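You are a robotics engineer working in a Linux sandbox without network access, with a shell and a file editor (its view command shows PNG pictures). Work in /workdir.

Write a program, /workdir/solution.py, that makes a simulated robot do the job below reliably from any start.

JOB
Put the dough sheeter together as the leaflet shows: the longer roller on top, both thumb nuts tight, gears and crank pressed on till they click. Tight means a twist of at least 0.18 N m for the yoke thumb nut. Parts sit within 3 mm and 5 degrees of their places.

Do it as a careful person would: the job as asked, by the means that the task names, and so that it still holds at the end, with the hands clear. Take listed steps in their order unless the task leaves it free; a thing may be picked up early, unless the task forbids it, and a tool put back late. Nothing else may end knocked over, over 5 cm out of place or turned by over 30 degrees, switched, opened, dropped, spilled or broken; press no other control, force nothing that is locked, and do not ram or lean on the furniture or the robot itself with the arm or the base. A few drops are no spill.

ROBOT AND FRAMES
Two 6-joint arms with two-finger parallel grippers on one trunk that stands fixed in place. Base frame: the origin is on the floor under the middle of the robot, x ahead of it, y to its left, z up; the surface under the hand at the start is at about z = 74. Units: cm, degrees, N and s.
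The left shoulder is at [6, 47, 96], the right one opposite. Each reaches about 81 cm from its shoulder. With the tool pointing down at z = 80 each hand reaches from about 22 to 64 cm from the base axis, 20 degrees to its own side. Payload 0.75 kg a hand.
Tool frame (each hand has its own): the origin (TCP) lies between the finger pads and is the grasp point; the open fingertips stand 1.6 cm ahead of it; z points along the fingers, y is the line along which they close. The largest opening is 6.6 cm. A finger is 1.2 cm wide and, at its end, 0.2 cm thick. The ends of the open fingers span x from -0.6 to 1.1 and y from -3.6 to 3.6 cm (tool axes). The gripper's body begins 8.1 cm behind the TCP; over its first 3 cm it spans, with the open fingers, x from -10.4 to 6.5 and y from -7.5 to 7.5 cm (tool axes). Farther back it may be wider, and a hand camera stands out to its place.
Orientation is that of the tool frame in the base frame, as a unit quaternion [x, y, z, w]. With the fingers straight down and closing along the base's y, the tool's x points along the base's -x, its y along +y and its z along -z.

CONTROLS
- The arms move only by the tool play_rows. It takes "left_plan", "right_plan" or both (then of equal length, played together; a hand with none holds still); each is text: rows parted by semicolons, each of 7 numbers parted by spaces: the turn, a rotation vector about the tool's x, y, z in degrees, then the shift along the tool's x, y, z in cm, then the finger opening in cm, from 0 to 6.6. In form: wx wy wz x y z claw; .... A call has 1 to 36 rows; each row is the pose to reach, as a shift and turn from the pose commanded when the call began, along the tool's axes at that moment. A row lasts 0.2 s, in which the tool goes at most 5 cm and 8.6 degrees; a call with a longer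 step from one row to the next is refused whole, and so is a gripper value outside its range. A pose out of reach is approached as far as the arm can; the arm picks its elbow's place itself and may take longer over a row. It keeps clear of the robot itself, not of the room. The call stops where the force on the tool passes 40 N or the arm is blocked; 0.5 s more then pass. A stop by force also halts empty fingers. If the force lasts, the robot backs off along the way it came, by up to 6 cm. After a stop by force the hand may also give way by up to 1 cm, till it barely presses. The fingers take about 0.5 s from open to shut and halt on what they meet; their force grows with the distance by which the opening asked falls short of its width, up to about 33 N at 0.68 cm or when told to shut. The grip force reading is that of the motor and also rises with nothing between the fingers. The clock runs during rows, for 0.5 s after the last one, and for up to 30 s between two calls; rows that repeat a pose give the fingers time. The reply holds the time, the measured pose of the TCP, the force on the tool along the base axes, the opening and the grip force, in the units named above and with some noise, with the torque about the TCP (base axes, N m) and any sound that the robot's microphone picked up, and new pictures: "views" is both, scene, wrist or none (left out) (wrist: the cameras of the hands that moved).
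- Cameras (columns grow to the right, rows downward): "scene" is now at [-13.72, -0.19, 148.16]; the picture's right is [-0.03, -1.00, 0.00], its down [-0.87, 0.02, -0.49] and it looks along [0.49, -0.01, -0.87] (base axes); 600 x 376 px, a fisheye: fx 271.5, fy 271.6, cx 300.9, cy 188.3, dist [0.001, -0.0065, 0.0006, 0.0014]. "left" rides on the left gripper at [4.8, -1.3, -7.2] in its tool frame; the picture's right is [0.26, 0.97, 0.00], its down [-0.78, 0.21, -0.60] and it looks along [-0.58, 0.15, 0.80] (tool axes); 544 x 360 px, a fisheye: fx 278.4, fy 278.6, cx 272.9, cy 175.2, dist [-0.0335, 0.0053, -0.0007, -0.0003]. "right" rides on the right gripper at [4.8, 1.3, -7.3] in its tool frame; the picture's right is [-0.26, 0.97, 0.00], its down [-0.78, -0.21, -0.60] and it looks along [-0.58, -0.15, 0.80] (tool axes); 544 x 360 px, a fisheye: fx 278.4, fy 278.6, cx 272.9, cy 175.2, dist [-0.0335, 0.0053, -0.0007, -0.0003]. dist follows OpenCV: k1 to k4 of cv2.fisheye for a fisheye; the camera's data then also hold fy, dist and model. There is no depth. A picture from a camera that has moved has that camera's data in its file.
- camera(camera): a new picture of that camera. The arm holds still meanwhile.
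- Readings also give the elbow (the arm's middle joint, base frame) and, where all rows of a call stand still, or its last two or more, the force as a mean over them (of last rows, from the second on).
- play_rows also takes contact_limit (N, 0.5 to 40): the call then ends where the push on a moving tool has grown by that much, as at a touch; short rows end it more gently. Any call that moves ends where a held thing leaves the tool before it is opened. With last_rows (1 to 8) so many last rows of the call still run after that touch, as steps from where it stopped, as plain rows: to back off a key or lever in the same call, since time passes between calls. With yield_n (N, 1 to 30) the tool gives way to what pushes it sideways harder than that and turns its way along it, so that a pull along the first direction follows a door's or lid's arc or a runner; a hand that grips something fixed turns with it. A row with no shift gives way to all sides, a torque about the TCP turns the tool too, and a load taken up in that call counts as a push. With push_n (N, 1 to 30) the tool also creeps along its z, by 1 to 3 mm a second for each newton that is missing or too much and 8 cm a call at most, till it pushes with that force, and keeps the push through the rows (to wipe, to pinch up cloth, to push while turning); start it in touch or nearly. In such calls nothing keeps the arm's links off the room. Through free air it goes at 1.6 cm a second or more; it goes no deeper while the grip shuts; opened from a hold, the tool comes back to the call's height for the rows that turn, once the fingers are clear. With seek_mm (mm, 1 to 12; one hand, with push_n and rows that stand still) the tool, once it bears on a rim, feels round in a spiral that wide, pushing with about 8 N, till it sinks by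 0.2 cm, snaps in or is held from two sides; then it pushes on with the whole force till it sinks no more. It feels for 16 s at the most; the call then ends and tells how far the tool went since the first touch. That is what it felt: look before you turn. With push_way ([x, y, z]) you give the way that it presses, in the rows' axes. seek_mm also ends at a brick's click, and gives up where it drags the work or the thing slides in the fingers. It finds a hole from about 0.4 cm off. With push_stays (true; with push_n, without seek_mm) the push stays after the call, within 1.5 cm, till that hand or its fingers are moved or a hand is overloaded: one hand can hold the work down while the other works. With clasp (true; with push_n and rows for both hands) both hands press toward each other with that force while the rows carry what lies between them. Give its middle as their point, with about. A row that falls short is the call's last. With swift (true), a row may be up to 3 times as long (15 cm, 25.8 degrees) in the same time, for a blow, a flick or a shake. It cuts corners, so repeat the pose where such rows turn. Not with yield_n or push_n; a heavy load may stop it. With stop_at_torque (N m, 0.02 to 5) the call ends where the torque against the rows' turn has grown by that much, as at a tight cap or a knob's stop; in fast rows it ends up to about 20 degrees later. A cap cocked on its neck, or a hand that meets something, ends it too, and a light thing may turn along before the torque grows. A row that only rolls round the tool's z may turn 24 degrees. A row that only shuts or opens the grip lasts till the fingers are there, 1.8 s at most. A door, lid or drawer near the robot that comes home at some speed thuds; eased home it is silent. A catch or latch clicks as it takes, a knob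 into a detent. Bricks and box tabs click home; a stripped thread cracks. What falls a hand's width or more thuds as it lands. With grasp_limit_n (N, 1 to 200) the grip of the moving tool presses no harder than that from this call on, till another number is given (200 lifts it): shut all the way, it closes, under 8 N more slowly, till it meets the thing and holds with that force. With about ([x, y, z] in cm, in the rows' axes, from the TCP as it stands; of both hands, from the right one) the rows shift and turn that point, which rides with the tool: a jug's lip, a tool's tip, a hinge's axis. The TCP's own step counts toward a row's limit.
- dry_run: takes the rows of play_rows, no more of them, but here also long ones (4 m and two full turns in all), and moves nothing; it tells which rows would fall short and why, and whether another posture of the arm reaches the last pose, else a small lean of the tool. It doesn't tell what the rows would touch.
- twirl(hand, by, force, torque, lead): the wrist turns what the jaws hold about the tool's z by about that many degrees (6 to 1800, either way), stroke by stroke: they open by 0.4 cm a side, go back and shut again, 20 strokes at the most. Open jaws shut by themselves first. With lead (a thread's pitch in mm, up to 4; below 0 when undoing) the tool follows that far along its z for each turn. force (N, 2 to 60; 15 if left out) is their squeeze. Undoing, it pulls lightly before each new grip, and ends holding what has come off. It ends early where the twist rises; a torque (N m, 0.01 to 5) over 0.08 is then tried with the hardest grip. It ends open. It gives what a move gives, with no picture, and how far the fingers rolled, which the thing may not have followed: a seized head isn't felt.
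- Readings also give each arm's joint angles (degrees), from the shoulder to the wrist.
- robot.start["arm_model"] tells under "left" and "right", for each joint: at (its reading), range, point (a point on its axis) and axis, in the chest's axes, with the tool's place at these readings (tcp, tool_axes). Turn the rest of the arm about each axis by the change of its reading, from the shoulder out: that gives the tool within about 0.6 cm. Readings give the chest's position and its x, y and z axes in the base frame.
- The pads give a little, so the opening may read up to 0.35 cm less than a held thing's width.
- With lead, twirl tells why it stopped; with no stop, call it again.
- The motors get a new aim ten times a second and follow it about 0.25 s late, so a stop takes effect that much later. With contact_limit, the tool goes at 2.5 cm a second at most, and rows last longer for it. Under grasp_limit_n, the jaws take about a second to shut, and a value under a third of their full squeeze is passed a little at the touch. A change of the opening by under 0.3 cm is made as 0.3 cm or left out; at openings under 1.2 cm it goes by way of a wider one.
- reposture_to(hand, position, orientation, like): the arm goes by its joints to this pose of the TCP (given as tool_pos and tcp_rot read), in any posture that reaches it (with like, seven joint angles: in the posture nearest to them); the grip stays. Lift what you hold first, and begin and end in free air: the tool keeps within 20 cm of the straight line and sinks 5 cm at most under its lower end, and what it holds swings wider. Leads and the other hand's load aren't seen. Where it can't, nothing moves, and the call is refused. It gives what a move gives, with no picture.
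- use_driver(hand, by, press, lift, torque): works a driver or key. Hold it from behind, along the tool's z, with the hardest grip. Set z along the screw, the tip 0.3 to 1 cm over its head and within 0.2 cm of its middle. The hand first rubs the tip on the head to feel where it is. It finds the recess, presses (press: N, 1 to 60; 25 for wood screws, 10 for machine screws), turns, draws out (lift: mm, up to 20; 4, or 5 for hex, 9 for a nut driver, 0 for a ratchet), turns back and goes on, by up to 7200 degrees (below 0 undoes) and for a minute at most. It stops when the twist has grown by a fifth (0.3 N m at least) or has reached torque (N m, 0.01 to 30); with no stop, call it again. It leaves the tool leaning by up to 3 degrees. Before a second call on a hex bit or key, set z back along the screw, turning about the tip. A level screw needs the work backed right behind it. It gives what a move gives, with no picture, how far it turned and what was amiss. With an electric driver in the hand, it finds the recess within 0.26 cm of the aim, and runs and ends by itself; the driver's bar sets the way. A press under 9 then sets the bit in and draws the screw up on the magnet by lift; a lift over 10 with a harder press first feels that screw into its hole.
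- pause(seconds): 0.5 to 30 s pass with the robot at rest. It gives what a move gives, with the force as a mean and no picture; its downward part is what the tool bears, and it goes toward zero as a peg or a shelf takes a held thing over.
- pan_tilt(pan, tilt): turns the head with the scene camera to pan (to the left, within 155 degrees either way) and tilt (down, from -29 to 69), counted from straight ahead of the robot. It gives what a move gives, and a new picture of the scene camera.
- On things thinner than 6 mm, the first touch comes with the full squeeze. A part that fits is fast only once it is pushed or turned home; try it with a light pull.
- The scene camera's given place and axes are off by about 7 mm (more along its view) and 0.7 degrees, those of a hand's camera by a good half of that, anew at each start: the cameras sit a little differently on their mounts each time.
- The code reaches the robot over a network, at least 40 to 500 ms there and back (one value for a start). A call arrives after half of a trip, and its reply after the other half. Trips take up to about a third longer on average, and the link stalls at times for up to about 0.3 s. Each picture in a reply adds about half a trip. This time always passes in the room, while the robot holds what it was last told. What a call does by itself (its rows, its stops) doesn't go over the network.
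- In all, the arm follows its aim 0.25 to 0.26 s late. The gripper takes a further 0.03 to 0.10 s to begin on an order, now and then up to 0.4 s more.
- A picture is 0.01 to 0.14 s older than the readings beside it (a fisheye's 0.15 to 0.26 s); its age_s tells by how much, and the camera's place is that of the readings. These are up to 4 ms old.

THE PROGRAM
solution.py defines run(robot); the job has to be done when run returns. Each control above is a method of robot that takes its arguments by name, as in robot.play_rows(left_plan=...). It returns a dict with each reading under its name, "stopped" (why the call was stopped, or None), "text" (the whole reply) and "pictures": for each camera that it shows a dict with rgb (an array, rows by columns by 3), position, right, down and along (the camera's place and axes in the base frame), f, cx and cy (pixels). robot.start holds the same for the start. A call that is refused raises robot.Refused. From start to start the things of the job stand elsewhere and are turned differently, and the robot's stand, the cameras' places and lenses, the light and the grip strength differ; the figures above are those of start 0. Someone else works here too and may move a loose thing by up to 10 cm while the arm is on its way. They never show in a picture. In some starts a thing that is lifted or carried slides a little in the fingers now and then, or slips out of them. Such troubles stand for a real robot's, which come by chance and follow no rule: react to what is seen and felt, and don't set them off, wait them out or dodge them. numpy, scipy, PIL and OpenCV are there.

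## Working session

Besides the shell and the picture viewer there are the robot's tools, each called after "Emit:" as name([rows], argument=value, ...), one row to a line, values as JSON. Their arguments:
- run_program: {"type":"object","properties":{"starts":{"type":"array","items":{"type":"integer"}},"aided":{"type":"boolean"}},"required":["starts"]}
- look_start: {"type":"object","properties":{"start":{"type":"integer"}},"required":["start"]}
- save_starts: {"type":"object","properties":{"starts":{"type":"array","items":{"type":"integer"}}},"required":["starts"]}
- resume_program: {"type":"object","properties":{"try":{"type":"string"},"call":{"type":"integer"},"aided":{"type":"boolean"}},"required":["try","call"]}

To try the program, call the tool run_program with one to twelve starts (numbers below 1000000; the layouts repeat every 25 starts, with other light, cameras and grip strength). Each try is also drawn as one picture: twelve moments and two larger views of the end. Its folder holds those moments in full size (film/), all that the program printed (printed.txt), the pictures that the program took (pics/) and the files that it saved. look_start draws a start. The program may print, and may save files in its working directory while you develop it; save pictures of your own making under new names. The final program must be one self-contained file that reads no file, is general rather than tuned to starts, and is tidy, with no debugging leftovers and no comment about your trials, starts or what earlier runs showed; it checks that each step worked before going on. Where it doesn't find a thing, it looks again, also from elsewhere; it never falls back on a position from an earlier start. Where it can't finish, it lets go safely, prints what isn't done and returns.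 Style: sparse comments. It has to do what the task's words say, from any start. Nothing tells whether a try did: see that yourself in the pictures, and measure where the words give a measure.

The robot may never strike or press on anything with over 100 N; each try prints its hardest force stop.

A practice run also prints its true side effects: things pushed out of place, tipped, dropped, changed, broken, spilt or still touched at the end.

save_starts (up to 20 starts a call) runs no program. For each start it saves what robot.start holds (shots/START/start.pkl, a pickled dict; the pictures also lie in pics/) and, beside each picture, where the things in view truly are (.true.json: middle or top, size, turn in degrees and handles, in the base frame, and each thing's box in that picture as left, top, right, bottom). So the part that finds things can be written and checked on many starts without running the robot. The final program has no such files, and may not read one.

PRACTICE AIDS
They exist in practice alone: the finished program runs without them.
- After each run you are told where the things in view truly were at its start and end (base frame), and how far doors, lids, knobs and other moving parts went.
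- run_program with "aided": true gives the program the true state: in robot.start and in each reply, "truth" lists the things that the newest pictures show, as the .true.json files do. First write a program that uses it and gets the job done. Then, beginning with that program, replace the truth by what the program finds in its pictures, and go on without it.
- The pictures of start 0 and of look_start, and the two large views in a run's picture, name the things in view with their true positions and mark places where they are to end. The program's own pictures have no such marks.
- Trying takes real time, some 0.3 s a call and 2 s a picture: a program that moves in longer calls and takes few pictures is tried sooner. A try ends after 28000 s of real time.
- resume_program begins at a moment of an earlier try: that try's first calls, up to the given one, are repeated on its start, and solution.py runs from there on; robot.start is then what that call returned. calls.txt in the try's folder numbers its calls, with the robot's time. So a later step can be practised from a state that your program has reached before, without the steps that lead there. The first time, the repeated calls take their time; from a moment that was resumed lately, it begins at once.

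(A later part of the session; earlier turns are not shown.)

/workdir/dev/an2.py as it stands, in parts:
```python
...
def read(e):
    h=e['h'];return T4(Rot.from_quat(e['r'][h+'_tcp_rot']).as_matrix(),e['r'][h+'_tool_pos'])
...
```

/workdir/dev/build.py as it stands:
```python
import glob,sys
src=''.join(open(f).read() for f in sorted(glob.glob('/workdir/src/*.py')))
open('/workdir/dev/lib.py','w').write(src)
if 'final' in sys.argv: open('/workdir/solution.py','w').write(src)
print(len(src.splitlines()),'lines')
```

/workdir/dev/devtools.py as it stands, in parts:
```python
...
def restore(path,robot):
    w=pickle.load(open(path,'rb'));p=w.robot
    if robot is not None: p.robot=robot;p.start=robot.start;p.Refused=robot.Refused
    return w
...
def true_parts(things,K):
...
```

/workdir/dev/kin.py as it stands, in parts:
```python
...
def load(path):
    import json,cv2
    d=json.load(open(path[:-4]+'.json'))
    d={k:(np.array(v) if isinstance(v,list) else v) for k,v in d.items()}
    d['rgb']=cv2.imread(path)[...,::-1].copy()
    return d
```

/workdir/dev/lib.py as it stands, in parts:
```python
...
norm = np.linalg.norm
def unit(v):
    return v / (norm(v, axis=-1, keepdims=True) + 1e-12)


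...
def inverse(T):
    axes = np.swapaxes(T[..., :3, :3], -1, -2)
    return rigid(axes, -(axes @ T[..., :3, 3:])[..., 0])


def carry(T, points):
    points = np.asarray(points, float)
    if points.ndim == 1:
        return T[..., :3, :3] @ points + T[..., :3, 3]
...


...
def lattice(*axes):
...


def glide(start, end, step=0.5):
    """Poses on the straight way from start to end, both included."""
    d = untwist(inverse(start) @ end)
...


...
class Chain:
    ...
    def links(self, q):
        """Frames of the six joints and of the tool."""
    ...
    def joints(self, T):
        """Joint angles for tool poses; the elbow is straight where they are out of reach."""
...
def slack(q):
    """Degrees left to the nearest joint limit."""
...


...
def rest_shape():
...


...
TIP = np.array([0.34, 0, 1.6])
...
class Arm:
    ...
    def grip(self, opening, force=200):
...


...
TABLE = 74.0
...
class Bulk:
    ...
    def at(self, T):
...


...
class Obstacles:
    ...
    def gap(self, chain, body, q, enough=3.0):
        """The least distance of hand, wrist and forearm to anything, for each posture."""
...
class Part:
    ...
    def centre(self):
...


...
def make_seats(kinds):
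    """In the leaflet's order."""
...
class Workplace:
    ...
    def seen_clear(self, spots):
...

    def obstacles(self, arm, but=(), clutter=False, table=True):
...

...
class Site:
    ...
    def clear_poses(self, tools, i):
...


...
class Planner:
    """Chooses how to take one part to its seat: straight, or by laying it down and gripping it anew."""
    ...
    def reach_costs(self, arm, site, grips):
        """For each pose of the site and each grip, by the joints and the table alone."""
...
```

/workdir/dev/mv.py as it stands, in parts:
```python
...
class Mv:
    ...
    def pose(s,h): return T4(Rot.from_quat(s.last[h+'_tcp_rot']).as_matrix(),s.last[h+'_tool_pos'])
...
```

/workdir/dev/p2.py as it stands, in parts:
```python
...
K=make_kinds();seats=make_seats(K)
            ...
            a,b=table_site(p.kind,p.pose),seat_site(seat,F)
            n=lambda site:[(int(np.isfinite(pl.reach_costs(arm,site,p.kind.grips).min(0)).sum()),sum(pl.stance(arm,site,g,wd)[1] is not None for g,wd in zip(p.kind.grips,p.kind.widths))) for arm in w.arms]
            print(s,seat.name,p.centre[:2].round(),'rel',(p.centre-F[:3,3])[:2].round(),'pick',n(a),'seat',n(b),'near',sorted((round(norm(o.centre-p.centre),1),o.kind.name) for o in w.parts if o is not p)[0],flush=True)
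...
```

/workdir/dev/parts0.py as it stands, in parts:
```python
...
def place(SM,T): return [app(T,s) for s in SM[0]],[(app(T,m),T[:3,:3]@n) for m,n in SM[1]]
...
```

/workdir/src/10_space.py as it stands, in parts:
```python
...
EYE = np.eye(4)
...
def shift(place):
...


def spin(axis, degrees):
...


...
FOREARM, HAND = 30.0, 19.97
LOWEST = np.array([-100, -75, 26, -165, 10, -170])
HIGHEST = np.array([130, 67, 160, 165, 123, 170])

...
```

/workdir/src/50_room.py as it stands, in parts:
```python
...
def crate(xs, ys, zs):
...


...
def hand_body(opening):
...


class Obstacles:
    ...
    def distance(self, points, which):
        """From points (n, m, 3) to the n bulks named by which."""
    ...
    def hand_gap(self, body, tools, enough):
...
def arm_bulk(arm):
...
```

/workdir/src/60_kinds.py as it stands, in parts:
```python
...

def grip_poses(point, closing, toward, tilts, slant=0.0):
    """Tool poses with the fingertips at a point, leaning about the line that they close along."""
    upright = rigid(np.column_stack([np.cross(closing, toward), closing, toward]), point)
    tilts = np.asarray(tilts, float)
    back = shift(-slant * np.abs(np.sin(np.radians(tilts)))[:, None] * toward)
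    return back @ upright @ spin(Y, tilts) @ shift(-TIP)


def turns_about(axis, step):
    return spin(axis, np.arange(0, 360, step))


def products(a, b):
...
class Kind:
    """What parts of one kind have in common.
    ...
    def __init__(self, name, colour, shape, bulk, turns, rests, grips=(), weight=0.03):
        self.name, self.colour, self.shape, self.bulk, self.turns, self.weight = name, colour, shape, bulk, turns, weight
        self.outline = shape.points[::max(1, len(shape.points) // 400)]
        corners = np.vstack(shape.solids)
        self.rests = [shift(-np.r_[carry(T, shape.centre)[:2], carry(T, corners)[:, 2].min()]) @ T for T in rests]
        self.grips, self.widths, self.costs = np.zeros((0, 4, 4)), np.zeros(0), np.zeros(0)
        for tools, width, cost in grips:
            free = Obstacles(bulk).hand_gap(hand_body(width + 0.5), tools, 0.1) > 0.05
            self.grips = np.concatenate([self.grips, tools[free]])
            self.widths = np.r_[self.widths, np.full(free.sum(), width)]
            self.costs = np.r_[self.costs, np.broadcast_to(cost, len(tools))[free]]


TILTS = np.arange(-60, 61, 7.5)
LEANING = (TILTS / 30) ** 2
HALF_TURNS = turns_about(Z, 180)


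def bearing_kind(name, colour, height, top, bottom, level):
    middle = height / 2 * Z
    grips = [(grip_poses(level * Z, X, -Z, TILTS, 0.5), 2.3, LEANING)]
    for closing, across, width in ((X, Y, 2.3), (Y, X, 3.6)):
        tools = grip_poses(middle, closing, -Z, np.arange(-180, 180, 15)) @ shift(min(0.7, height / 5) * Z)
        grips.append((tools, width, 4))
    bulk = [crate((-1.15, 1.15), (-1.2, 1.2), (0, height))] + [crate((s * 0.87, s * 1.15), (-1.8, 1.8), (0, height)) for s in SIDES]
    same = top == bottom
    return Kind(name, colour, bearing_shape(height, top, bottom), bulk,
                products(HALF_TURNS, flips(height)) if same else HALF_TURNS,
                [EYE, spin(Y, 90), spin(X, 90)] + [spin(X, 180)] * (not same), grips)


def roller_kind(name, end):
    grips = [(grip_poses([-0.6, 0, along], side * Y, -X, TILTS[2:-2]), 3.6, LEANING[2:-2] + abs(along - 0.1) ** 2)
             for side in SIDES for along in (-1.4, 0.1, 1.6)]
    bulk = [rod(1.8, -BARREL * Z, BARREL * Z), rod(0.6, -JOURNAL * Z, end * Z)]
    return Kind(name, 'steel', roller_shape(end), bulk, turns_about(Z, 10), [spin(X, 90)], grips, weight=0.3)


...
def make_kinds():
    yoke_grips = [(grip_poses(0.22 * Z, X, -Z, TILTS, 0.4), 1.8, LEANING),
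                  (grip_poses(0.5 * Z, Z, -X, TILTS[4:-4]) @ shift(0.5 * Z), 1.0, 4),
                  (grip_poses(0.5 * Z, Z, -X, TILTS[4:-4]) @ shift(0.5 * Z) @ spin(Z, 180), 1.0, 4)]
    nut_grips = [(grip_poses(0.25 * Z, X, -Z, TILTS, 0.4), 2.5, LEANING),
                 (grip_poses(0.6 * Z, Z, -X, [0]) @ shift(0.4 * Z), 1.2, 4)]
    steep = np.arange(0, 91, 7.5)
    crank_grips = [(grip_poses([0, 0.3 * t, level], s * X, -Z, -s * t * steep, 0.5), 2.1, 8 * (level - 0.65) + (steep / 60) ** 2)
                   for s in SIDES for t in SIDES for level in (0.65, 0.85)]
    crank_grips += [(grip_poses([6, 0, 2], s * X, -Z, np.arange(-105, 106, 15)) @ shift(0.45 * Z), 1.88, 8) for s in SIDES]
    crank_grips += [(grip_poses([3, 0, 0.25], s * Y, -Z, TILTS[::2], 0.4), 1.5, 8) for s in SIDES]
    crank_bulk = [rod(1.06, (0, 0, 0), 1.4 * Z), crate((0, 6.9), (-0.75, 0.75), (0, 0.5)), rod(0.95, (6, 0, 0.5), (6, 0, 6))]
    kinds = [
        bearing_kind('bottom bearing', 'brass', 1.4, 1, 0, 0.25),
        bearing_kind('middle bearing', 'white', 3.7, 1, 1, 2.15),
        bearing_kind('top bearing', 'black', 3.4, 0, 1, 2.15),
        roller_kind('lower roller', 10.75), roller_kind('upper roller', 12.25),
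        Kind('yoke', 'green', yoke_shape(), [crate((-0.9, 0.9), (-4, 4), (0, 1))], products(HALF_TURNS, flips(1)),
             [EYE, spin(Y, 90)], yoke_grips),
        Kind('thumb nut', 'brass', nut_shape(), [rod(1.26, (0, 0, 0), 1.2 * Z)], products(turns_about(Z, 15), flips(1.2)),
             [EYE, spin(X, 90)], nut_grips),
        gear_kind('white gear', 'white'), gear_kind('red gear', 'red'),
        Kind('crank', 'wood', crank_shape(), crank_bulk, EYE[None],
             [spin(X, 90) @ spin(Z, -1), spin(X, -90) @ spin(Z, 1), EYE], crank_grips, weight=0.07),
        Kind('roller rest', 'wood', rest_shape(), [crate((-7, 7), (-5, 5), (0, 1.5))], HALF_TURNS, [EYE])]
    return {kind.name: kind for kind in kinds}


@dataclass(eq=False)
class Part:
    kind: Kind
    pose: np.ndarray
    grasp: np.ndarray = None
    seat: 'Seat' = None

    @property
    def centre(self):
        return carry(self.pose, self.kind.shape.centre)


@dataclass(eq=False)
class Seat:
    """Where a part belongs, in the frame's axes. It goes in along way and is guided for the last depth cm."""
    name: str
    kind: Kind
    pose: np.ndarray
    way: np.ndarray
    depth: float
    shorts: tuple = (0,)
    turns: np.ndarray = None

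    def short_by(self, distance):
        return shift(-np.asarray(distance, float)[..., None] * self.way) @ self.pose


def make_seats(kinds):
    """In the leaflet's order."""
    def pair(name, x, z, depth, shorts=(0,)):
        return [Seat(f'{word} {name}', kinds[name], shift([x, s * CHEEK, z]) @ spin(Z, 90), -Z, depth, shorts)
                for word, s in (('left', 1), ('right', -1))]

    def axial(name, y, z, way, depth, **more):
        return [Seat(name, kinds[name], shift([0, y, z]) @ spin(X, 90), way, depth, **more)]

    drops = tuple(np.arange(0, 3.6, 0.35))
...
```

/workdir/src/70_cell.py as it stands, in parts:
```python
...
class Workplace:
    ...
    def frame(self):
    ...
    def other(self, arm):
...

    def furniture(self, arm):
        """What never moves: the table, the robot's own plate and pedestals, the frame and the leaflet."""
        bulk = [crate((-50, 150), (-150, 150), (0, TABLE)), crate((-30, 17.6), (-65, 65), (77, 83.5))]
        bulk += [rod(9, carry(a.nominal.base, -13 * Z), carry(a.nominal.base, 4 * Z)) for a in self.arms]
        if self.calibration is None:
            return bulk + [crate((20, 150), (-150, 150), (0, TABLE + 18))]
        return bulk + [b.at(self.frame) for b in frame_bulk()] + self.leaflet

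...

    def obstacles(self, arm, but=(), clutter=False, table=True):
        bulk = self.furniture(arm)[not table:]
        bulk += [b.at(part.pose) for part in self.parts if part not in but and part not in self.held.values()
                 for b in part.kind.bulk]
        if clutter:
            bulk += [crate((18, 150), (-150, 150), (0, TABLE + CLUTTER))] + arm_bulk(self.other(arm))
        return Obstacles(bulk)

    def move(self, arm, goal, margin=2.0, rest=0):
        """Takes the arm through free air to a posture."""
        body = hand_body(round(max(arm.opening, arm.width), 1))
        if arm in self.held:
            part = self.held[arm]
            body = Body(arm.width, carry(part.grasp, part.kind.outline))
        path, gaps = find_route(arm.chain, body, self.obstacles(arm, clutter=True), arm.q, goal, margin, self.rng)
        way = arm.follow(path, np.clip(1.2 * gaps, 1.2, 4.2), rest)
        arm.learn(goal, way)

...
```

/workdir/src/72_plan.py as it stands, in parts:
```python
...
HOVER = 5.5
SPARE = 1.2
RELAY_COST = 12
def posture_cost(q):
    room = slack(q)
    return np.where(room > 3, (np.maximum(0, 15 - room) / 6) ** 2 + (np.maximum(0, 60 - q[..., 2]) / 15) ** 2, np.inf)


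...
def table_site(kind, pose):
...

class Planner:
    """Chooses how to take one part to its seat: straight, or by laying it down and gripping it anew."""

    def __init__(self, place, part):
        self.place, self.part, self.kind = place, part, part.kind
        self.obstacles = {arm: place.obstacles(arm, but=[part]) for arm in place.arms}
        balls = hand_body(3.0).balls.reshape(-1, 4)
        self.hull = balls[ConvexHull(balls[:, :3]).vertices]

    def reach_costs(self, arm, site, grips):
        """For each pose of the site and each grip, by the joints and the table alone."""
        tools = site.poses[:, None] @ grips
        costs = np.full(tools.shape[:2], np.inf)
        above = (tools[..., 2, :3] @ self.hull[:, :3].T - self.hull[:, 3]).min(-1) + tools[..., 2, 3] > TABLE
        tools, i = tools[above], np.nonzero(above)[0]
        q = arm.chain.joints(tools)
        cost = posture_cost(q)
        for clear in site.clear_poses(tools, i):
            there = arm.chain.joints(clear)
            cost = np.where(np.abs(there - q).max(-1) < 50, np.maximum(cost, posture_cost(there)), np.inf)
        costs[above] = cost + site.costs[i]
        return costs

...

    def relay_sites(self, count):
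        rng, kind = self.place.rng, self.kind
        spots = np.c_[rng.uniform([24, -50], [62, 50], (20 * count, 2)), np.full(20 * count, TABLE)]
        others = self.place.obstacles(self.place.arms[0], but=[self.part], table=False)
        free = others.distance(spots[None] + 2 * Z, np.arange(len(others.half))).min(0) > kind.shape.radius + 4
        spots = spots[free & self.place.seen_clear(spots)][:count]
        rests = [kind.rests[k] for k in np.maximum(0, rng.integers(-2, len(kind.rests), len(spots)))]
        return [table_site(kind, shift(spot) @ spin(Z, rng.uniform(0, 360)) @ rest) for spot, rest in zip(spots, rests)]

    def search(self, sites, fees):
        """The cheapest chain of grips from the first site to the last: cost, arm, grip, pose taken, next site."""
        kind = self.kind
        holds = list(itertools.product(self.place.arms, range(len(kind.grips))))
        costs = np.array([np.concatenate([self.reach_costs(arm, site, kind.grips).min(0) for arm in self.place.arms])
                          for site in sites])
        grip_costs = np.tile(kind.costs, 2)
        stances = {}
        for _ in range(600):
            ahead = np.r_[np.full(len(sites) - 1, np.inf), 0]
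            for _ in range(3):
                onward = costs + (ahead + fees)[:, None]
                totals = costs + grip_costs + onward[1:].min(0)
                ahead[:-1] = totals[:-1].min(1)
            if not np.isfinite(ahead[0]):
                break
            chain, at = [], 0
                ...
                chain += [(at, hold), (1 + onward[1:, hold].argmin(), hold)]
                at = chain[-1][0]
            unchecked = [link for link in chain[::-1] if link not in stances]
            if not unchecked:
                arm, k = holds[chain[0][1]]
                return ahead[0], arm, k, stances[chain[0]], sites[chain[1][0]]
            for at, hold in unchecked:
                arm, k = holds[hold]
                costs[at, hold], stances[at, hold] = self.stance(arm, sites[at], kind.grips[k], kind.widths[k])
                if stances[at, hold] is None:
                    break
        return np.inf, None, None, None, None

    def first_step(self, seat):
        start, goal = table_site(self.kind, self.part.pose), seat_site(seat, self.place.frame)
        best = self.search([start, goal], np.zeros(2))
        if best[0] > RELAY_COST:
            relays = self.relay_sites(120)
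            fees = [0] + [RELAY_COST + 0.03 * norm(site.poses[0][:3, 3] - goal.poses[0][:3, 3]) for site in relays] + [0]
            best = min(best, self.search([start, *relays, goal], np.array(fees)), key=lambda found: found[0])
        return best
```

View /workdir/tmp/a.png

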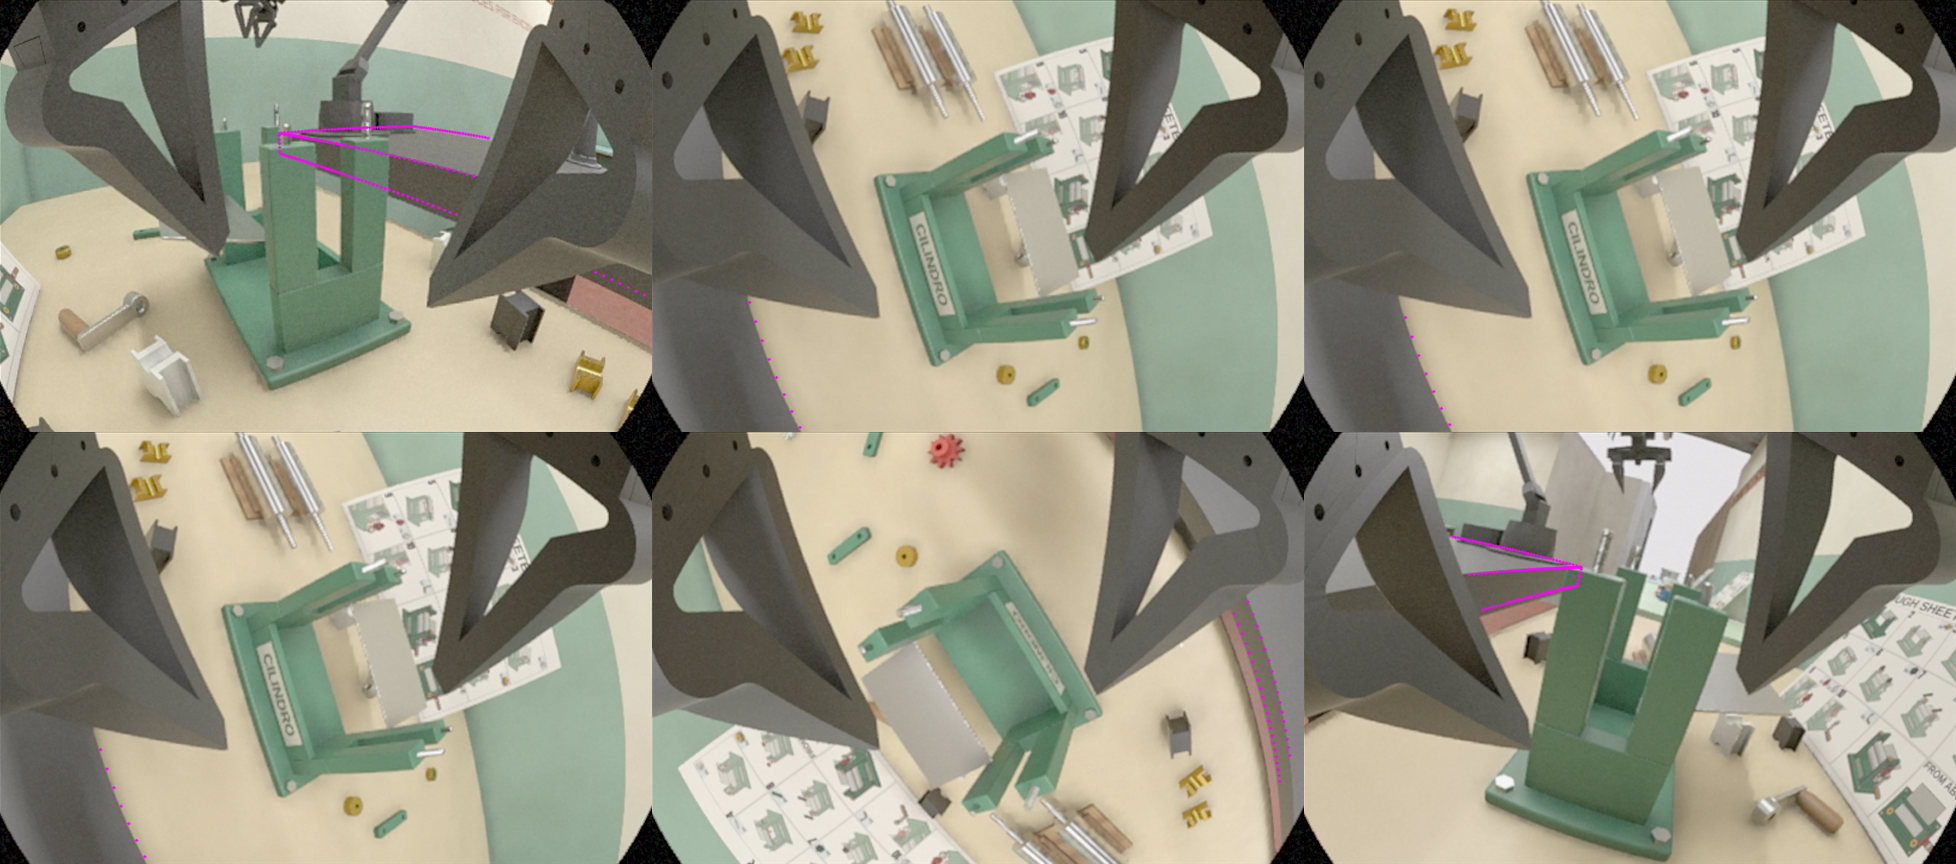

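```bash
cd /workdir && python - <<'E'
s=open('/workdir/src/10_space.py').read()
s=s.replace("HIGHEST = np.array([130, 67, 160, 165, 123, 170])","HIGHEST = np.array([130, 69.5, 160, 165, 123, 170])").replace("LOWEST = np.array([-100, -75, 26,","LOWEST = np.array([-100, -75, 24,")
open('/workdir/src/10_space.py','w').write(s)
s=open('/workdir/src/72_plan.py').read()
s=s.replace("SPARE = 1.2","SPARE = 0.7").replace("room > 3, (np.maximum(0, 15 - room) / 6)","room > 1.5, (np.maximum(0, 10 - room) / 5)")
open('/workdir/src/72_plan.py','w').write(s)
s=open('/workdir/src/60_kinds.py').read()
s=s.replace('''def turns_about(''','''def askew(tools, width, cost, angles=(-24, -12, 12, 24)):
    """A set of grips, and the same with one fingertip higher than the other."""
    def lean(angle):
        higher = (width / 2 + 0.3) * abs(np.sin(np.radians(angle)))
        return tools @ shift(TIP - 0.8 * higher * Z) @ spin(X, angle) @ shift(-TIP)
    return [(tools, width, cost)] + [(lean(angle), width, cost + 2 + (angle / 8) ** 2) for angle in angles]


def turns_about(''')
s=s.replace('''    grips = [(grip_poses(level * Z, X, -Z, TILTS, 0.5), 2.3, LEANING)]
''','''    grips = askew(grip_poses(level * Z, X, -Z, TILTS, 0.5), 2.3, LEANING)
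    grips += askew(grip_poses(min(0.3 * height, height - 1.15) * Z, Y, -Z, TILTS[::2], 0.5), 3.6, 4 + LEANING[::2])
''')
s=s.replace("for closing, across, width in ((X, Y, 2.3), (Y, X, 3.6)):","for closing, width in ((X, 2.3), (Y, 3.6)):")
s=s.replace("tools = grip_poses(middle, closing, -Z, np.arange(-180, 180, 15)) @","tools = grip_poses(middle, closing, -Z, np.arange(45, 316, 15)) @")
s=s.replace('''    grips = [(grip_poses([-0.6, 0, along], side * Y, -X, TILTS[2:-2]), 3.6, LEANING[2:-2] + abs(along - 0.1) ** 2)
             for side in SIDES for along in (-1.4, 0.1, 1.6)]''','''    grips = [(grip_poses([-deep, 0, along], side * Y, -X, TILTS[2:-2]), 3.6, LEANING[2:-2] + along ** 2 + 6 * (0.6 - deep))
             for side in SIDES for along in (-1.5, 0, 1.5) for deep in (0.3, 0.6)]''').replace("turns_about(Z, 10), [spin(X, 90)]","turns_about(Z, 7.5), [spin(X, 90)]")
s=s.replace('''    yoke_grips = [(grip_poses(0.22 * Z, X, -Z, TILTS, 0.4), 1.8, LEANING),
                  (grip_poses(0.5 * Z, Z, -X, TILTS[4:-4]) @ shift(0.5 * Z), 1.0, 4),
                  (grip_poses(0.5 * Z, Z, -X, TILTS[4:-4]) @ shift(0.5 * Z) @ spin(Z, 180), 1.0, 4)]''','''    yoke_grips = askew(grip_poses(0.22 * Z, X, -Z, TILTS, 0.45), 1.8, LEANING, (-18, -9, 9, 18))
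    yoke_grips += [(grip_poses(0.5 * (Z - X), s * Z, -X, TILTS[::2], 0.4), 1.0, 4) for s in SIDES]''')
s=s.replace('''        Kind('roller rest', 'wood', rest_shape(), [crate((-7, 7), (-5, 5), (0, 1.5))], HALF_TURNS, [EYE])]''','''        Kind('roller rest', 'wood', rest_shape(), [crate(*np.c_[s.min(0), s.max(0)]) for s in rest_shape().solids], HALF_TURNS, [EYE])]''')
s=s.replace('''    crank_grips += [(grip_poses([3, 0, 0.25], s * Y, -Z, TILTS[::2], 0.4), 1.5, 8) for s in SIDES]
''','''    crank_grips += [(grip_poses([3, 0, 0.25], s * Y, -Z, TILTS[::2], 0.4), 1.5, 8) for s in SIDES]
    for s, t in itertools.product(SIDES, SIDES):
        crank_grips += askew(grip_poses([3.2, 0.55 * t, 0.25], s * Z, t * Y, TILTS[::2], 0.5), 0.5, 7, (-20, 20))
''')
open('/workdir/src/60_kinds.py','w').write(s)
s=open('/workdir/src/70_cell.py').read()
s=s.replace("crate((-30, 17.6), (-65, 65), (77, 83.5))","crate((-30, 17.5), (-65, 65), (77, 83.4))")
open('/workdir/src/70_cell.py','w').write(s)
E
python dev/build.py; cd dev; (timeout 550 python p2.py 'range(0,25,2)' > ../tmp/o1.txt 2>&1 &) ; timeout 550 python p2.py 'range(1,25,2)' >../tmp/o2.txt 2>&1; sleep 15; cat ../tmp/o1.txt ../tmp/o2.txt
```

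```text
1369 lines
0 crank [58. -9.] rel [17. -4.] pick [(0, 0), (1, 0)] seat [(0, 0), (166, 154)] near (np.float64(18.5), 'bottom bearing')
6 left yoke [ 55. -14.] rel [ 15. -25.] pick [(0, 0), (39, 22)] seat [(93, 75), (10, 0)] near (np.float64(9.0), 'white gear')
20 right bottom bearing [59.  4.] rel [19.  4.] pick [(18, 0), (1, 0)] seat [(69, 13), (119, 22)] near (np.float64(13.2), 'middle bearing')
24 left yoke [55.  8.] rel [16. -2.] pick [(24, 0), (0, 0)] seat [(93, 75), (14, 0)] near (np.float64(17.7), 'lower roller')
3 left bottom bearing [60.  9.] rel [8. 7.] pick [(25, 0), (0, 0)] seat [(108, 22), (19, 0)] near (np.float64(23.3), 'upper roller')
5 crank [ 61. -18.] rel [15. -6.] pick [(0, 0), (10, 0)] seat [(0, 0), (166, 155)] near (np.float64(15.8), 'bottom bearing')
11 left yoke [24.  4.] rel [-11.  -2.] pick [(38, 0), (28, 0)] seat [(93, 75), (28, 12)] near (np.float64(12.9), 'lower roller')
13 right middle bearing [60. 12.] rel [10. 11.] pick [(34, 0), (0, 0)] seat [(35, 6), (95, 41)] near (np.float64(11.9), 'bottom bearing')
21 lower roller [43. 11.] rel [ 2. 30.] pick [(128, 117), (69, 4)] seat [(24, 0), (156, 64)] near (np.float64(4.3), 'roller rest')
23 lower roller [52. 14.] rel [ 7. 30.] pick [(124, 100), (0, 0)] seat [(34, 0), (156, 64)] near (np.float64(4.4), 'roller rest')
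23 right top bearing [64. -1.] rel [18. 14.] pick [(0, 0), (0, 0)] seat [(0, 0), (96, 65)] near (np.float64(18.6), 'roller rest')
```

```bash
cd /workdir && python - <<'E'
s=open('/workdir/src/60_kinds.py').read()
a=s.index("def askew(");b=s.index("def turns_about(")
s=s[:a]+'''def loosely(point, closing, toward, width, cost, most=24):
    """Grips square to two faces, and dearer ones that are askew or turned aside, for parts that are hard to get at."""
    grips = []
    for lean, turn in lattice([0, -most / 2, most / 2, -most, most], [0, -14, 14, -28, 28]):
        tilts = TILTS[::2] if turn else TILTS
        higher = (width / 2 + 0.35) * abs(np.sin(np.radians(lean)))
        tools = (shift(point - higher * toward) @ spin(toward, turn) @ spin(np.cross(closing, toward), lean)
                 @ grip_poses((0, 0, 0), closing, toward, tilts, 0.5))
        wider = sum(width / np.cos(a) - width + more * abs(np.tan(a)) for a, more in zip(np.radians([turn, lean]), (1.7, 1)))
        grips.append((tools, round(width + wider, 1), cost + (tilts / 30) ** 2 + abs(lean) / 3 + abs(turn) / 2))
    return grips


'''+s[b:]
a=s.index("    grips = askew(grip_poses(level");b=s.index("    for closing, width in ((X, 2.3)")
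s=s[:a]+"    grips = loosely(level * Z, X, -Z, 2.3, 0) + loosely(min(1, height - 1.15) * Z, Y, -Z, 3.6, 6)\n"+s[b:]
s=s.replace("askew(grip_poses(0.22 * Z, X, -Z, TILTS, 0.45), 1.8, LEANING, (-18, -9, 9, 18))","loosely(0.2 * Z, X, -Z, 1.8, 0, most=18)")
s=s.replace("askew(grip_poses([3.2, 0.55 * t, 0.25], s * Z, t * Y, TILTS[::2], 0.5), 0.5, 7, (-20, 20))","loosely([3, 0.55 * t, 0.25], s * Z, t * Y, 0.5, 7)[:15]")
open('/workdir/src/60_kinds.py','w').write(s)
s=open('/workdir/src/72_plan.py').read()
a=s.index("    def relay_sites");b=s.index("    def search")
s=s[:a]+'''    def relay_sites(self, count):
        """Free places on the table, mostly where both arms reach."""
        rng, kind, n = self.place.rng, self.kind, 60 * count
        spots = np.c_[rng.uniform([23, -45], [60, 45], (n, 2)), np.full(n, TABLE)]
        far = np.max([norm(spots - arm.chain.base[:3, 3], axis=1) for arm in self.place.arms], 0)
        spots = spots[(rng.random(n) < np.where(far < 66, 1, 0.05)) & self.place.seen_clear(spots)]
        rests = np.array(kind.rests)[np.maximum(0, rng.integers(-2, len(kind.rests), len(spots)))]
        poses = shift(spots) @ spin(Z, rng.uniform(0, 360, len(spots))) @ rests
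        others = self.place.obstacles(self.place.arms[0], but=[self.part], table=False)
        points, every = kind.outline[::len(kind.outline) // 30], np.arange(len(others.half))
        free = (T for T in poses if others.distance(carry(T, points)[None], every).min() > 3)
        return [table_site(kind, T) for T in itertools.islice(free, count)]

'''+s[b:]
s=s.replace("for _ in range(600):","for _ in range(1500):").replace("self.relay_sites(120)","self.relay_sites(60)")
open('/workdir/src/72_plan.py','w').write(s)
E
python dev/build.py; cd dev;python - <<'E'
from devtools import *
t=time.time();K=make_kinds();print(time.time()-t)
for k in K.values(): print(k.name,len(k.grips),len(k.turns),dict(zip(*[x.tolist() for x in np.unique(k.widths,return_counts=True)])))
E
(timeout 550 python p2.py 'range(0,25,2)' > ../tmp/o1.txt 2>&1 &) ; time timeout 550 python p2.py 'range(1,25,2)' >../tmp/o2.txt 2>&1; sleep 15; cat ../tmp/o1.txt ../tmp/o2.txt
```

```text
1377 lines
1.8973639011383057
bottom bearing 568 2 {2.3: 36, 2.6: 34, 2.8: 18, 3.0: 34, 3.1: 36, 3.5: 54, 3.6: 36, 3.8: 36, 3.9: 34, 4.1: 18, 4.2: 36, 4.4: 70, 4.9: 36, 5.0: 18, 5.3: 36, 5.8: 36}
middle bearing 568 4 {2.3: 36, 2.6: 34, 2.8: 18, 3.0: 34, 3.1: 36, 3.5: 54, 3.6: 36, 3.8: 36, 3.9: 34, 4.1: 18, 4.2: 36, 4.4: 70, 4.9: 36, 5.0: 18, 5.3: 36, 5.8: 36}
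top bearing 568 2 {2.3: 36, 2.6: 34, 2.8: 18, 3.0: 34, 3.1: 36, 3.5: 54, 3.6: 36, 3.8: 36, 3.9: 34, 4.1: 18, 4.2: 36, 4.4: 70, 4.9: 36, 5.0: 18, 5.3: 36, 5.8: 36}
lower roller 156 48 {3.6: 156}
upper roller 154 48 {3.6: 154}
yoke 259 4 {1.0: 18, 1.8: 17, 2.0: 34, 2.2: 34, 2.3: 16, 2.5: 36, 2.7: 36, 2.9: 10, 3.1: 28, 3.4: 30}
thumb nut 18 48 {1.2: 1, 2.5: 17}
white gear 42 30 {2.06: 18, 4.3: 24}
red gear 42 30 {2.06: 18, 4.3: 24}
crank 480 1 {0.5: 40, 0.7: 84, 0.9: 40, 1.2: 92, 1.5: 46, 1.7: 50, 1.88: 30, 2.1: 98}
roller rest 0 2 {}
0 crank [58. -9.] rel [17. -4.] pick [(0, 0), (35, 0)] seat [(0, 0), (480, 285)] near (np.float64(18.5), 'bottom bearing')
24 left yoke [55.  8.] rel [16. -2.] pick [(115, 0), (0, 0)] seat [(251, 233), (26, 12)] near (np.float64(17.7), 'lower roller')
3 left bottom bearing [60.  9.] rel [8. 7.] pick [(115, 0), (0, 0)] seat [(438, 119), (88, 3)] near (np.float64(23.3), 'upper roller')
11 left yoke [24.  4.] rel [-11.  -2.] pick [(164, 0), (150, 0)] seat [(256, 238), (55, 39)] near (np.float64(12.9), 'lower roller')
23 right top bearing [64. -1.] rel [18. 14.] pick [(0, 0), (7, 0)] seat [(0, 0), (521, 257)] near (np.float64(18.6), 'roller rest')
real	0m54.832s
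user	0m53.985s
sys	0m0.442s
```

```bash
cd /workdir/dev && cat > p3.py <<'E'
from devtools import *
K=make_kinds();seats=make_seats(K)
LY=pickle.load(open('/workdir/tmp/layouts.pkl','rb'))
w=restore('/workdir/runs/011_start0/ck_cal.pkl',None)
for s,name in eval(sys.argv[1]):
    F=LY[s][0];w.calibration.frame=F;w.parts=true_parts(LY[s][1],K);w.leaflet=[crate((31,50),(-32,32),(0,27)).at(F)]
    for seat in seats:
        c=[p for p in w.parts if p.kind is seat.kind and p.seat is None]
        if not c:
            w.parts.append(Part(seat.kind,F@seat.pose,seat=seat));continue
        p=max(c,key=lambda p:p.centre[1]) if 'left' in seat.name else c[0]
        if seat.name==name:
            pl=Planner(w,p);site=table_site(p.kind,p.pose);print(s,name,p.centre,'yaw',np.degrees(np.arctan2(p.pose[1,0],p.pose[0,0])).round(),F[:2,3])
            rows=[]
            for arm in w.arms:
                c=pl.reach_costs(arm,site,p.kind.grips);ob=pl.obstacles[arm];ev=np.arange(len(ob.half))
                for i,k in zip(*np.nonzero(np.isfinite(c))):
                    T=site.poses[i]@p.kind.grips[k];b=hand_body(round(p.kind.widths[k]+.7,1)).balls.reshape(-1,4)
                    Ts=np.concatenate([glide(T,x,1.5) for x in site.clear_poses(T,i)])
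                    d=np.array([ob.distance(carry(t,b[:,:3])[None],ev)-b[:,3] for t in Ts]);j=np.unravel_index(d.argmin(),d.shape)
                    q=arm.chain.joints(Ts);sp=carry(arm.chain.links(q)[2],np.linspace(0,30,9)[:,None]*Z).reshape(1,-1,3);e=ob.distance(sp,ev).min(1)-4.5
                    rows.append((min(d.min(),e.min()).round(2),arm.hand,'w',p.kind.widths[k],'z',T[:3,2],'hand',d.min().round(2),'step',j[0],'obst',j[1],'at',b[j[2],:3],'arm',e.min().round(1),e.argmin()))
            for r in sorted(rows,key=lambda r:-r[0])[:4]: print('  ',*r)
        p.pose=F@seat.pose;p.seat=seat
E
python p3.py "[(0,'crank'),(24,'left yoke'),(3,'left bottom bearing'),(11,'left yoke'),(23,'right top bearing')]"
```

```text
0 crank [57.7  -8.6  75.01] yaw 36.0 [40.5  -4.39]
   -0.59 right w 1.2 z [ 0.17  0.49 -0.85] hand -0.59 step 0 obst 6 at [ 1.9   6.56 -8.33] arm 5.1 41
   -0.62 right w 0.7 z [ 0.29  0.43 -0.86] hand -0.62 step 0 obst 6 at [ 1.9   3.75 -9.27] arm 2.9 41
   -0.63 right w 0.9 z [ 0.15  0.19 -0.97] hand -0.63 step 8 obst 6 at [-2.8 -3.5 -5. ] arm 3.6 41
   -0.64 right w 1.7 z [ 0.28  0.13 -0.95] hand -0.64 step 7 obst 6 at [-0.9 -3.9 -6.6] arm 2.6 41
24 left yoke [54.7  7.5 74.5] yaw 34.0 [38.52  9.34]
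   -0.28 left w 2.7 z [-0.01 -0.4  -0.92] hand -0.28 step 1 obst 6 at [ 6.4  -2.1  -8.15] arm 6.0 11
   -0.36 left w 3.4 z [-0.14 -0.73 -0.67] hand -0.36 step 1 obst 6 at [ 1.9  -7.5  -8.33] arm 6.1 17
   -0.51 left w 2.2 z [-0.02 -0.48 -0.88] hand -0.51 step 0 obst 6 at [ 1.9 -7.5 -7.4] arm 6.4 8
   -0.52 left w 2.0 z [ 0.02 -0.3  -0.95] hand -0.52 step 0 obst 6 at [ 0.95 -7.5  -7.4 ] arm 5.1 11
3 left bottom bearing [60.2  8.6 74.7] yaw 63.0 [51.77  1.19]
   -0.25 left w 4.2 z [ 0.17 -0.74 -0.65] hand -0.25 step 0 obst 0 at [0.85 2.64 1.6 ] arm 6.9 35
   -0.69 left w 3.8 z [ 0.29 -0.66 -0.69] hand -0.69 step 0 obst 8 at [-0.9  -4.95 -4.2 ] arm 8.7 35
   -0.69 left w 3.5 z [ 0.34 -0.68 -0.65] hand -0.69 step 0 obst 8 at [-1.9 -7.5 -7.4] arm 7.9 33
   -0.69 left w 4.4 z [ 0.09 -0.61 -0.79] hand -0.69 step 0 obst 4 at [0.97 3.03 0.96] arm 8.8 8
11 left yoke [23.7  3.8 74.5] yaw 168.0 [34.45  5.8 ]
   -0.19 left w 2.9 z [-0.17 -0.2  -0.97] hand -0.19 step 6 obst 38 at [ 1.9   7.5  -9.27] arm 3.5 10
   -0.22 left w 3.1 z [-0.07 -0.29 -0.95] hand -0.22 step 6 obst 38 at [-1.9   7.5  -9.27] arm 3.5 10
   -0.36 left w 3.1 z [ 0.05  0.3  -0.95] hand -0.36 step 4 obst 14 at [-1.9 -7.5 -7.4] arm 5.1 15
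   -0.36 right w 3.1 z [ 0.05  0.3  -0.95] hand -0.36 step 4 obst 14 at [-1.9 -7.5 -7.4] arm 5.1 15
23 right top bearing [63.7 -1.  75.7] yaw -175.0 [ 45.55 -15.45]
   -1.24 right w 4.2 z [ 0.54  0.54 -0.65] hand -1.24 step 9 obst 8 at [-0.95 -7.5  -9.27] arm 0.5 8
   -1.25 right w 4.2 z [ 0.54  0.54 -0.65] hand -1.25 step 9 obst 8 at [  0.95   7.5  -10.2 ] arm 0.3 8
   -2.36 right w 4.2 z [ 0.53  0.72 -0.46] hand -1.17 step 9 obst 8 at [-1.9   7.5  -8.33] arm -2.4 13
   -4.02 right w 4.4 z [ 0.68  0.35 -0.65] hand -1.34 step 9 obst 24 at [ -6.76   2.2  -12.33] arm -4.0 11
```

```bash
cd /workdir && python - <<'E'
s=open('/workdir/src/60_kinds.py').read()
a=s.index("def loosely(");b=s.index("def turns_about(")
s=s[:a]+'''def loosely(point, closing, toward, width, cost):
    """Grips square to two faces, and dearer ones that are askew or turned aside, for parts that are hard to get at."""
    grips = []
    for lean, turn in lattice([0, -10, 10, -22, 22], [0, -15, 15, -30, 30, -45, 45]):
        wider = sum(width / np.cos(a) - width + more * abs(np.tan(a)) for a, more in zip(np.radians([turn, lean]), (1.5, 1)))
        opening = width + np.ceil(4 * min(wider, 0.9 + 0.3 * width)) / 4
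        tilts = TILTS[::2] if lean and turn else TILTS
        higher = (opening + SPARE) / 2 * abs(np.sin(np.radians(lean)))
        tools = (shift(point - higher * toward) @ spin(toward, turn) @ spin(np.cross(closing, toward), lean)
                 @ grip_poses((0, 0, 0), closing, toward, tilts, 0.5))
        grips.append((tools, opening, cost + (tilts / 30) ** 2 + abs(lean) / 3 + abs(turn) / 2))
    return grips


'''+s[b:]
s=s.replace('''def grip_poses(''','''SPARE = 0.7


def grip_poses(''',1)
s=s.replace('''            free = Obstacles(bulk).hand_gap(hand_body(width + 0.5), tools, 0.1) > 0.05
''','''            free = (own.hand_gap(hand_body(round(width + 0.5, 1)), tools, 0.1) > 0.05) & self.squarely_between(own, tools)
''').replace('''        for tools, width, cost in grips:
''','''        own = Obstacles(bulk)
        for tools, width, cost in grips:
''').replace('''np.broadcast_to(cost, len(tools))[free]]
''','''np.broadcast_to(cost, len(tools))[free]]

    @staticmethod
    def squarely_between(own, tools):
        """Whether both fingertips reach down the part's sides."""
        every = np.arange(len(own.half))
        inside = [own.distance(carry(tools, TIP - back * Z + np.arange(-3, 3, 0.1)[:, None] * Y).reshape(1, -1, 3), every)
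                  .min(0).reshape(len(tools), -1) < 0 for back in (0, 0.25)]
        return inside[1].sum(1) >= np.maximum(0.85 * inside[0].sum(1), 3)
''')
s=s.replace("loosely(0.2 * Z, X, -Z, 1.8, 0, most=18)","[grip for y in (0, -2.5, 2.5) for grip in loosely([0, y, 0.2], X, -Z, 1.8, abs(y))[:21 if y == 0 else 7]]")
s=s.replace("loosely([3, 0.55 * t, 0.25], s * Z, t * Y, 0.5, 7)[:15]","loosely([3, 0.55 * t, 0.25], s * Z, t * Y, 0.5, 7)[:7]\n        crank_grips += loosely([6, 0.55 * t, 4.3], s * X, t * Y, 1.88, 9)[:7]")
open('/workdir/src/60_kinds.py','w').write(s)

s=open('/workdir/src/72_plan.py').read()
s=s.replace("SPARE = 0.7\n","")
a=s.index("@dataclass(eq=False)\nclass Site");b=s.index("class Planner")
s=s[:a]+'''@dataclass(eq=False)
class Site:
    """Poses of a part that serve alike, each with a cost; at a seat also with the shift that takes the part clear."""
    poses: np.ndarray
    costs: np.ndarray
    seat: Seat = None
    outs: np.ndarray = None

    def exits(self, tools, i):
        """Tool poses from which to come and to which to go, the best first."""
        if self.seat:
            return [shift(self.outs[i]) @ tools]
        back = -tools[..., :3, 2]
        return [shift(far * unit(back + up * Z)) @ tools for far, up in ((HOVER, 0.3), (HOVER, 0), (HOVER, 3), (3, 0))]


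@dataclass
class Stance:
    cost: float = np.inf
    pose: np.ndarray = None
    tool: np.ndarray = None
    clear: np.ndarray = None


def table_site(kind, pose):
    return Site(pose @ kind.turns, np.zeros(len(kind.turns)))


def seat_site(seat, frame, turns=None):
    turns = next(t for t in (turns, seat.turns, seat.kind.turns) if t is not None)
    shorts = np.repeat(seat.shorts, len(turns))
    outs = -(seat.depth + 3 - shorts)[:, None] * (frame[:3, :3] @ seat.way)
    return Site(frame @ products(seat.short_by(seat.shorts), turns), 1.5 * shorts, seat, outs)


'''+s[b:]
a=s.index("        q = arm.chain.joints(tools)\n");b=s.index("    def relay_sites")
s=s[:a]+'''        q, there = arm.chain.joints(tools), arm.chain.joints(site.exits(tools, i)[-1])
        costs[above] = site.costs[i] + np.where(np.abs(there - q).max(-1) < 50,
                                                np.maximum(posture_cost(q), posture_cost(there)), np.inf)
        return costs

    def stance(self, arm, site, grip, width):
        """The best pose of the site that leaves room for the hand."""
        costs = self.reach_costs(arm, site, grip[None])[:, 0]
        body = hand_body(round(width + (0.5 if site.seat else SPARE), 1))
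        order = [i for i in np.argsort(costs) if np.isfinite(costs[i])]
        tools = site.poses @ grip
        best = Stance()
        for i in itertools.compress(order, self.obstacles.hand_gap(body, tools[order], 0.2) > 0.1):
            for k, clear in enumerate(site.exits(tools[i], i)):
                if costs[i] + k >= best.cost:
                    break
                way = glide(tools[i], clear, 1.0)
                q = arm.chain.joints(way)
                if slack(q).min() < 1 or self.obstacles.gap(arm.chain, body, q, 0.2).min() < 0.1:
                    continue
                near = 1.0
                if not site.seat:
                    swept = carry(way[1:] @ inverse(grip), self.kind.outline[::5]).reshape(1, -1, 3)
                    if self.standing.distance(swept, np.arange(len(self.standing.half))).min() < 0:
                        continue
                    near = self.standing.hand_gap(body, way, 1.0).min()
                cost = costs[i] + k + 6 * (1 - near) ** 2
                if cost < best.cost:
                    best = Stance(cost, site.poses[i], tools[i], clear)
        return best

'''+s[b:]
s=s.replace("        self.obstacles = {arm: place.obstacles(arm, but=[part]) for arm in place.arms}\n","        self.obstacles, self.standing = place.obstacles(but=[part]), place.obstacles(but=[part], table=False)\n")
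s=s.replace('''        others = self.place.obstacles(self.place.arms[0], but=[self.part], table=False)
        points, every = kind.outline[::len(kind.outline) // 30], np.arange(len(others.half))
        free = (T for T in poses if others.distance(carry(T, points)[None], every).min() > 3)''','''        points, every = kind.outline[::len(kind.outline) // 30], np.arange(len(self.standing.half))
        free = (T for T in poses if self.standing.distance(carry(T, points)[None], every).min() > 3)''')
s=s.replace('''                costs[at, hold], stances[at, hold] = self.stance(arm, sites[at], kind.grips[k], kind.widths[k])
                if stances[at, hold] is None:
                    break''','''                stances[at, hold] = self.stance(arm, sites[at], kind.grips[k], kind.widths[k])
                costs[at, hold] = stances[at, hold].cost
                if stances[at, hold].pose is None:
                    break''')
open('/workdir/src/72_plan.py','w').write(s)
s=open('/workdir/src/70_cell.py').read()
s=s.replace("def furniture(self, arm):","def furniture(self):").replace("def obstacles(self, arm, but=(), clutter=False, table=True):\n        bulk = self.furniture(arm)","def obstacles(self, but=(), table=True, for_travel=None):\n        bulk = self.furniture()")
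s=s.replace("        if clutter:\n","        if for_travel:\n").replace("arm_bulk(self.other(arm))","arm_bulk(self.other(for_travel))").replace("self.obstacles(arm, clutter=True)","self.obstacles(for_travel=arm)")
open('/workdir/src/70_cell.py','w').write(s)
s=open('/workdir/dev/p2.py').read()
s=s.replace("g,wd)[1] is not None","g,wd).pose is not None")
open('/workdir/dev/p2.py','w').write(s)
s=open('/workdir/dev/p3.py').read()
s=s.replace("site.clear_poses(T,i)","site.exits(T,i)[-1:]").replace("pl.obstacles[arm]","pl.obstacles")
open('/workdir/dev/p3.py','w').write(s)
E
python dev/build.py; cd dev;python - <<'E'
from devtools import *
t=time.time();K=make_kinds();print(time.time()-t)
for k in K.values(): print(k.name,len(k.grips),len(k.turns),dict(zip(*[x.tolist() for x in np.unique(k.widths.round(2),return_counts=True)])))
E
(timeout 550 python p1.py 'range(0,25,2)' > ../tmp/o1.txt 2>&1 &) ; time timeout 550 python p1.py 'range(1,25,2)' >../tmp/o2.txt 2>&1; sleep 15; cat ../tmp/o1.txt ../tmp/o2.txt
```

```text
1405 lines
1.9021117687225342
bottom bearing 500 2 {2.3: 36, 2.55: 34, 2.8: 34, 3.05: 36, 3.55: 34, 3.6: 36, 3.8: 36, 3.85: 34, 4.05: 62, 4.35: 34, 4.6: 24, 5.1: 34, 5.35: 16, 5.6: 50}
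middle bearing 756 4 {2.3: 36, 2.55: 34, 2.8: 34, 3.05: 62, 3.55: 42, 3.6: 36, 3.8: 36, 3.85: 34, 4.05: 90, 4.35: 68, 4.6: 36, 4.85: 36, 5.1: 34, 5.35: 36, 5.6: 142}
top bearing 706 2 {2.3: 36, 2.55: 34, 2.8: 34, 3.05: 36, 3.55: 34, 3.6: 36, 3.8: 36, 3.85: 34, 4.05: 74, 4.35: 68, 4.6: 36, 4.85: 36, 5.1: 34, 5.35: 36, 5.6: 142}
lower roller 156 48 {3.6: 156}
upper roller 154 48 {3.6: 154}
yoke 295 4 {1.0: 18, 1.8: 51, 2.05: 14, 2.3: 90, 2.55: 12, 3.05: 74, 3.3: 36}
thumb nut 18 48 {1.2: 1, 2.5: 17}
white gear 42 30 {2.06: 18, 4.3: 24}
red gear 42 30 {2.06: 18, 4.3: 24}
crank 634 1 {0.5: 40, 1.0: 80, 1.5: 46, 1.88: 92, 2.1: 90, 2.38: 122, 3.13: 104, 3.38: 60}
roller rest 0 2 {}
0 [41. -4.] l4 l13 l2 l7 r0 l2 l0 l*19 r2 r0 r1 r1 r0 r0 NONE 5
2 [39. -2.] l5 r3 l2 l0 r4 l2 l0 r0 l3 r1 r1 r0 r0 r0 r1 3
4 [51. -5.] l2 r2 l3 l2 r4 l8 l2 -- r4 r0 r2 r0 r0 r1 r1 2
6 [40. 12.] l2 l2 l2 l11 l0 l2 l1 l0 r*13 r2 l1 r1 r0 r0 r0 4
8 [45.  1.] l2 r4 l2 l0 l6 l5 l0 l7 r13 -- r3 r0 r0 r0 r1 4
10 [45.  6.] l2 r3 l2 l0 l2 l2 l0 l7 r*13 r1 r3 r1 r0 r0 r0 2
12 [40. -4.] l4 r2 l2 l0 l*12 l2 l0 r1 r2 r0 r1 r1 r0 r0 r1 3
14 [45.  4.] l4 r2 l2 l0 l3 l2 l2 l3 r*19 -- r4 r0 r0 r0 r0 3
16 [45.  5.] l2 l5 l2 l10 l3 l2 l0 r2 r*15 -- r3 r0 r0 r0 r0 2
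18 [ 50. -10.] l10 r2 l4 l6 r4 l6 l4 l*18 r2 r0 r1 r1 r0 r0 -- 2
20 [40.  0.] l2 l8 l2 l3 r2 l2 l0 l4 r8 r0 r1 r0 r0 r0 r2 2
22 [39. -0.] l2 -- l2 l0 r0 l2 l0 r3 r5 r0 r1 r0 r0 r0 r1 2
24 [39.  9.] l2 l4 l2 l0 l0 l2 l0 l0 l*42 r1 l3 r0 r0 r0 r0 4
1 [57. -4.] l3 r2 l3 l3 r1 l11 l3 l*21 r*16 -- r2 r1 r0 r0 r7 2
3 [52.  1.] NONE r5 l2 l1 r1 l2 l1 l13 l1 r2 r3 r1 r0 r0 r0 4
5 [ 46. -11.] l3 r3 l4 l4 r0 l5 l4 r0 r2 r0 r0 r0 r0 r0 r11 2
7 [39. 18.] l2 -- l2 l0 l0 l2 l0 l1 l6 l2 l0 l0 r0 r0 r2 3
9 [40. -1.] l2 r2 l2 l0 l8 l2 l0 l6 r5 r0 r1 r0 r0 r0 r1 3
11 [34.  6.] l*20(7s) l13 l2 l0 r1 l2 l4 l1 NONE r0 r2 r0 r0 r0 r0 18
13 [50.  1.] l2 r5 l2 l5 l*23 l2 l1 r4 r*14 r1 l1 r0 r0 r0 r3 3
15 [38.  1.] l3 r2 l2 l0 l3 l2 l0 l3 r9 r0 r1 r0 r0 r0 r*22 3
17 [ 39. -11.] r5 r6 l3 r0 l*17 l3 l2 r1 r4 r0 r0 r0 r0 r0 r3 4
19 [ 40. -11.] l2 l*16 l3 l4 r2 l3 l2 r0 r0 r0 r0 r0 r2 r0 r2 2
21 [ 40. -19.] r3 r3 l*14(3s) r0 -- l11 l12 r0 r0 r0 r0 r0 r0 r0 r1 5
23 [ 46. -15.] r2 r2 l*14 l9 l*13 l6 r6 NONE r2 r0 r0 r0 r0 r0 r1 3
real	0m52.643s
user	0m50.831s
sys	0m1.539s
```

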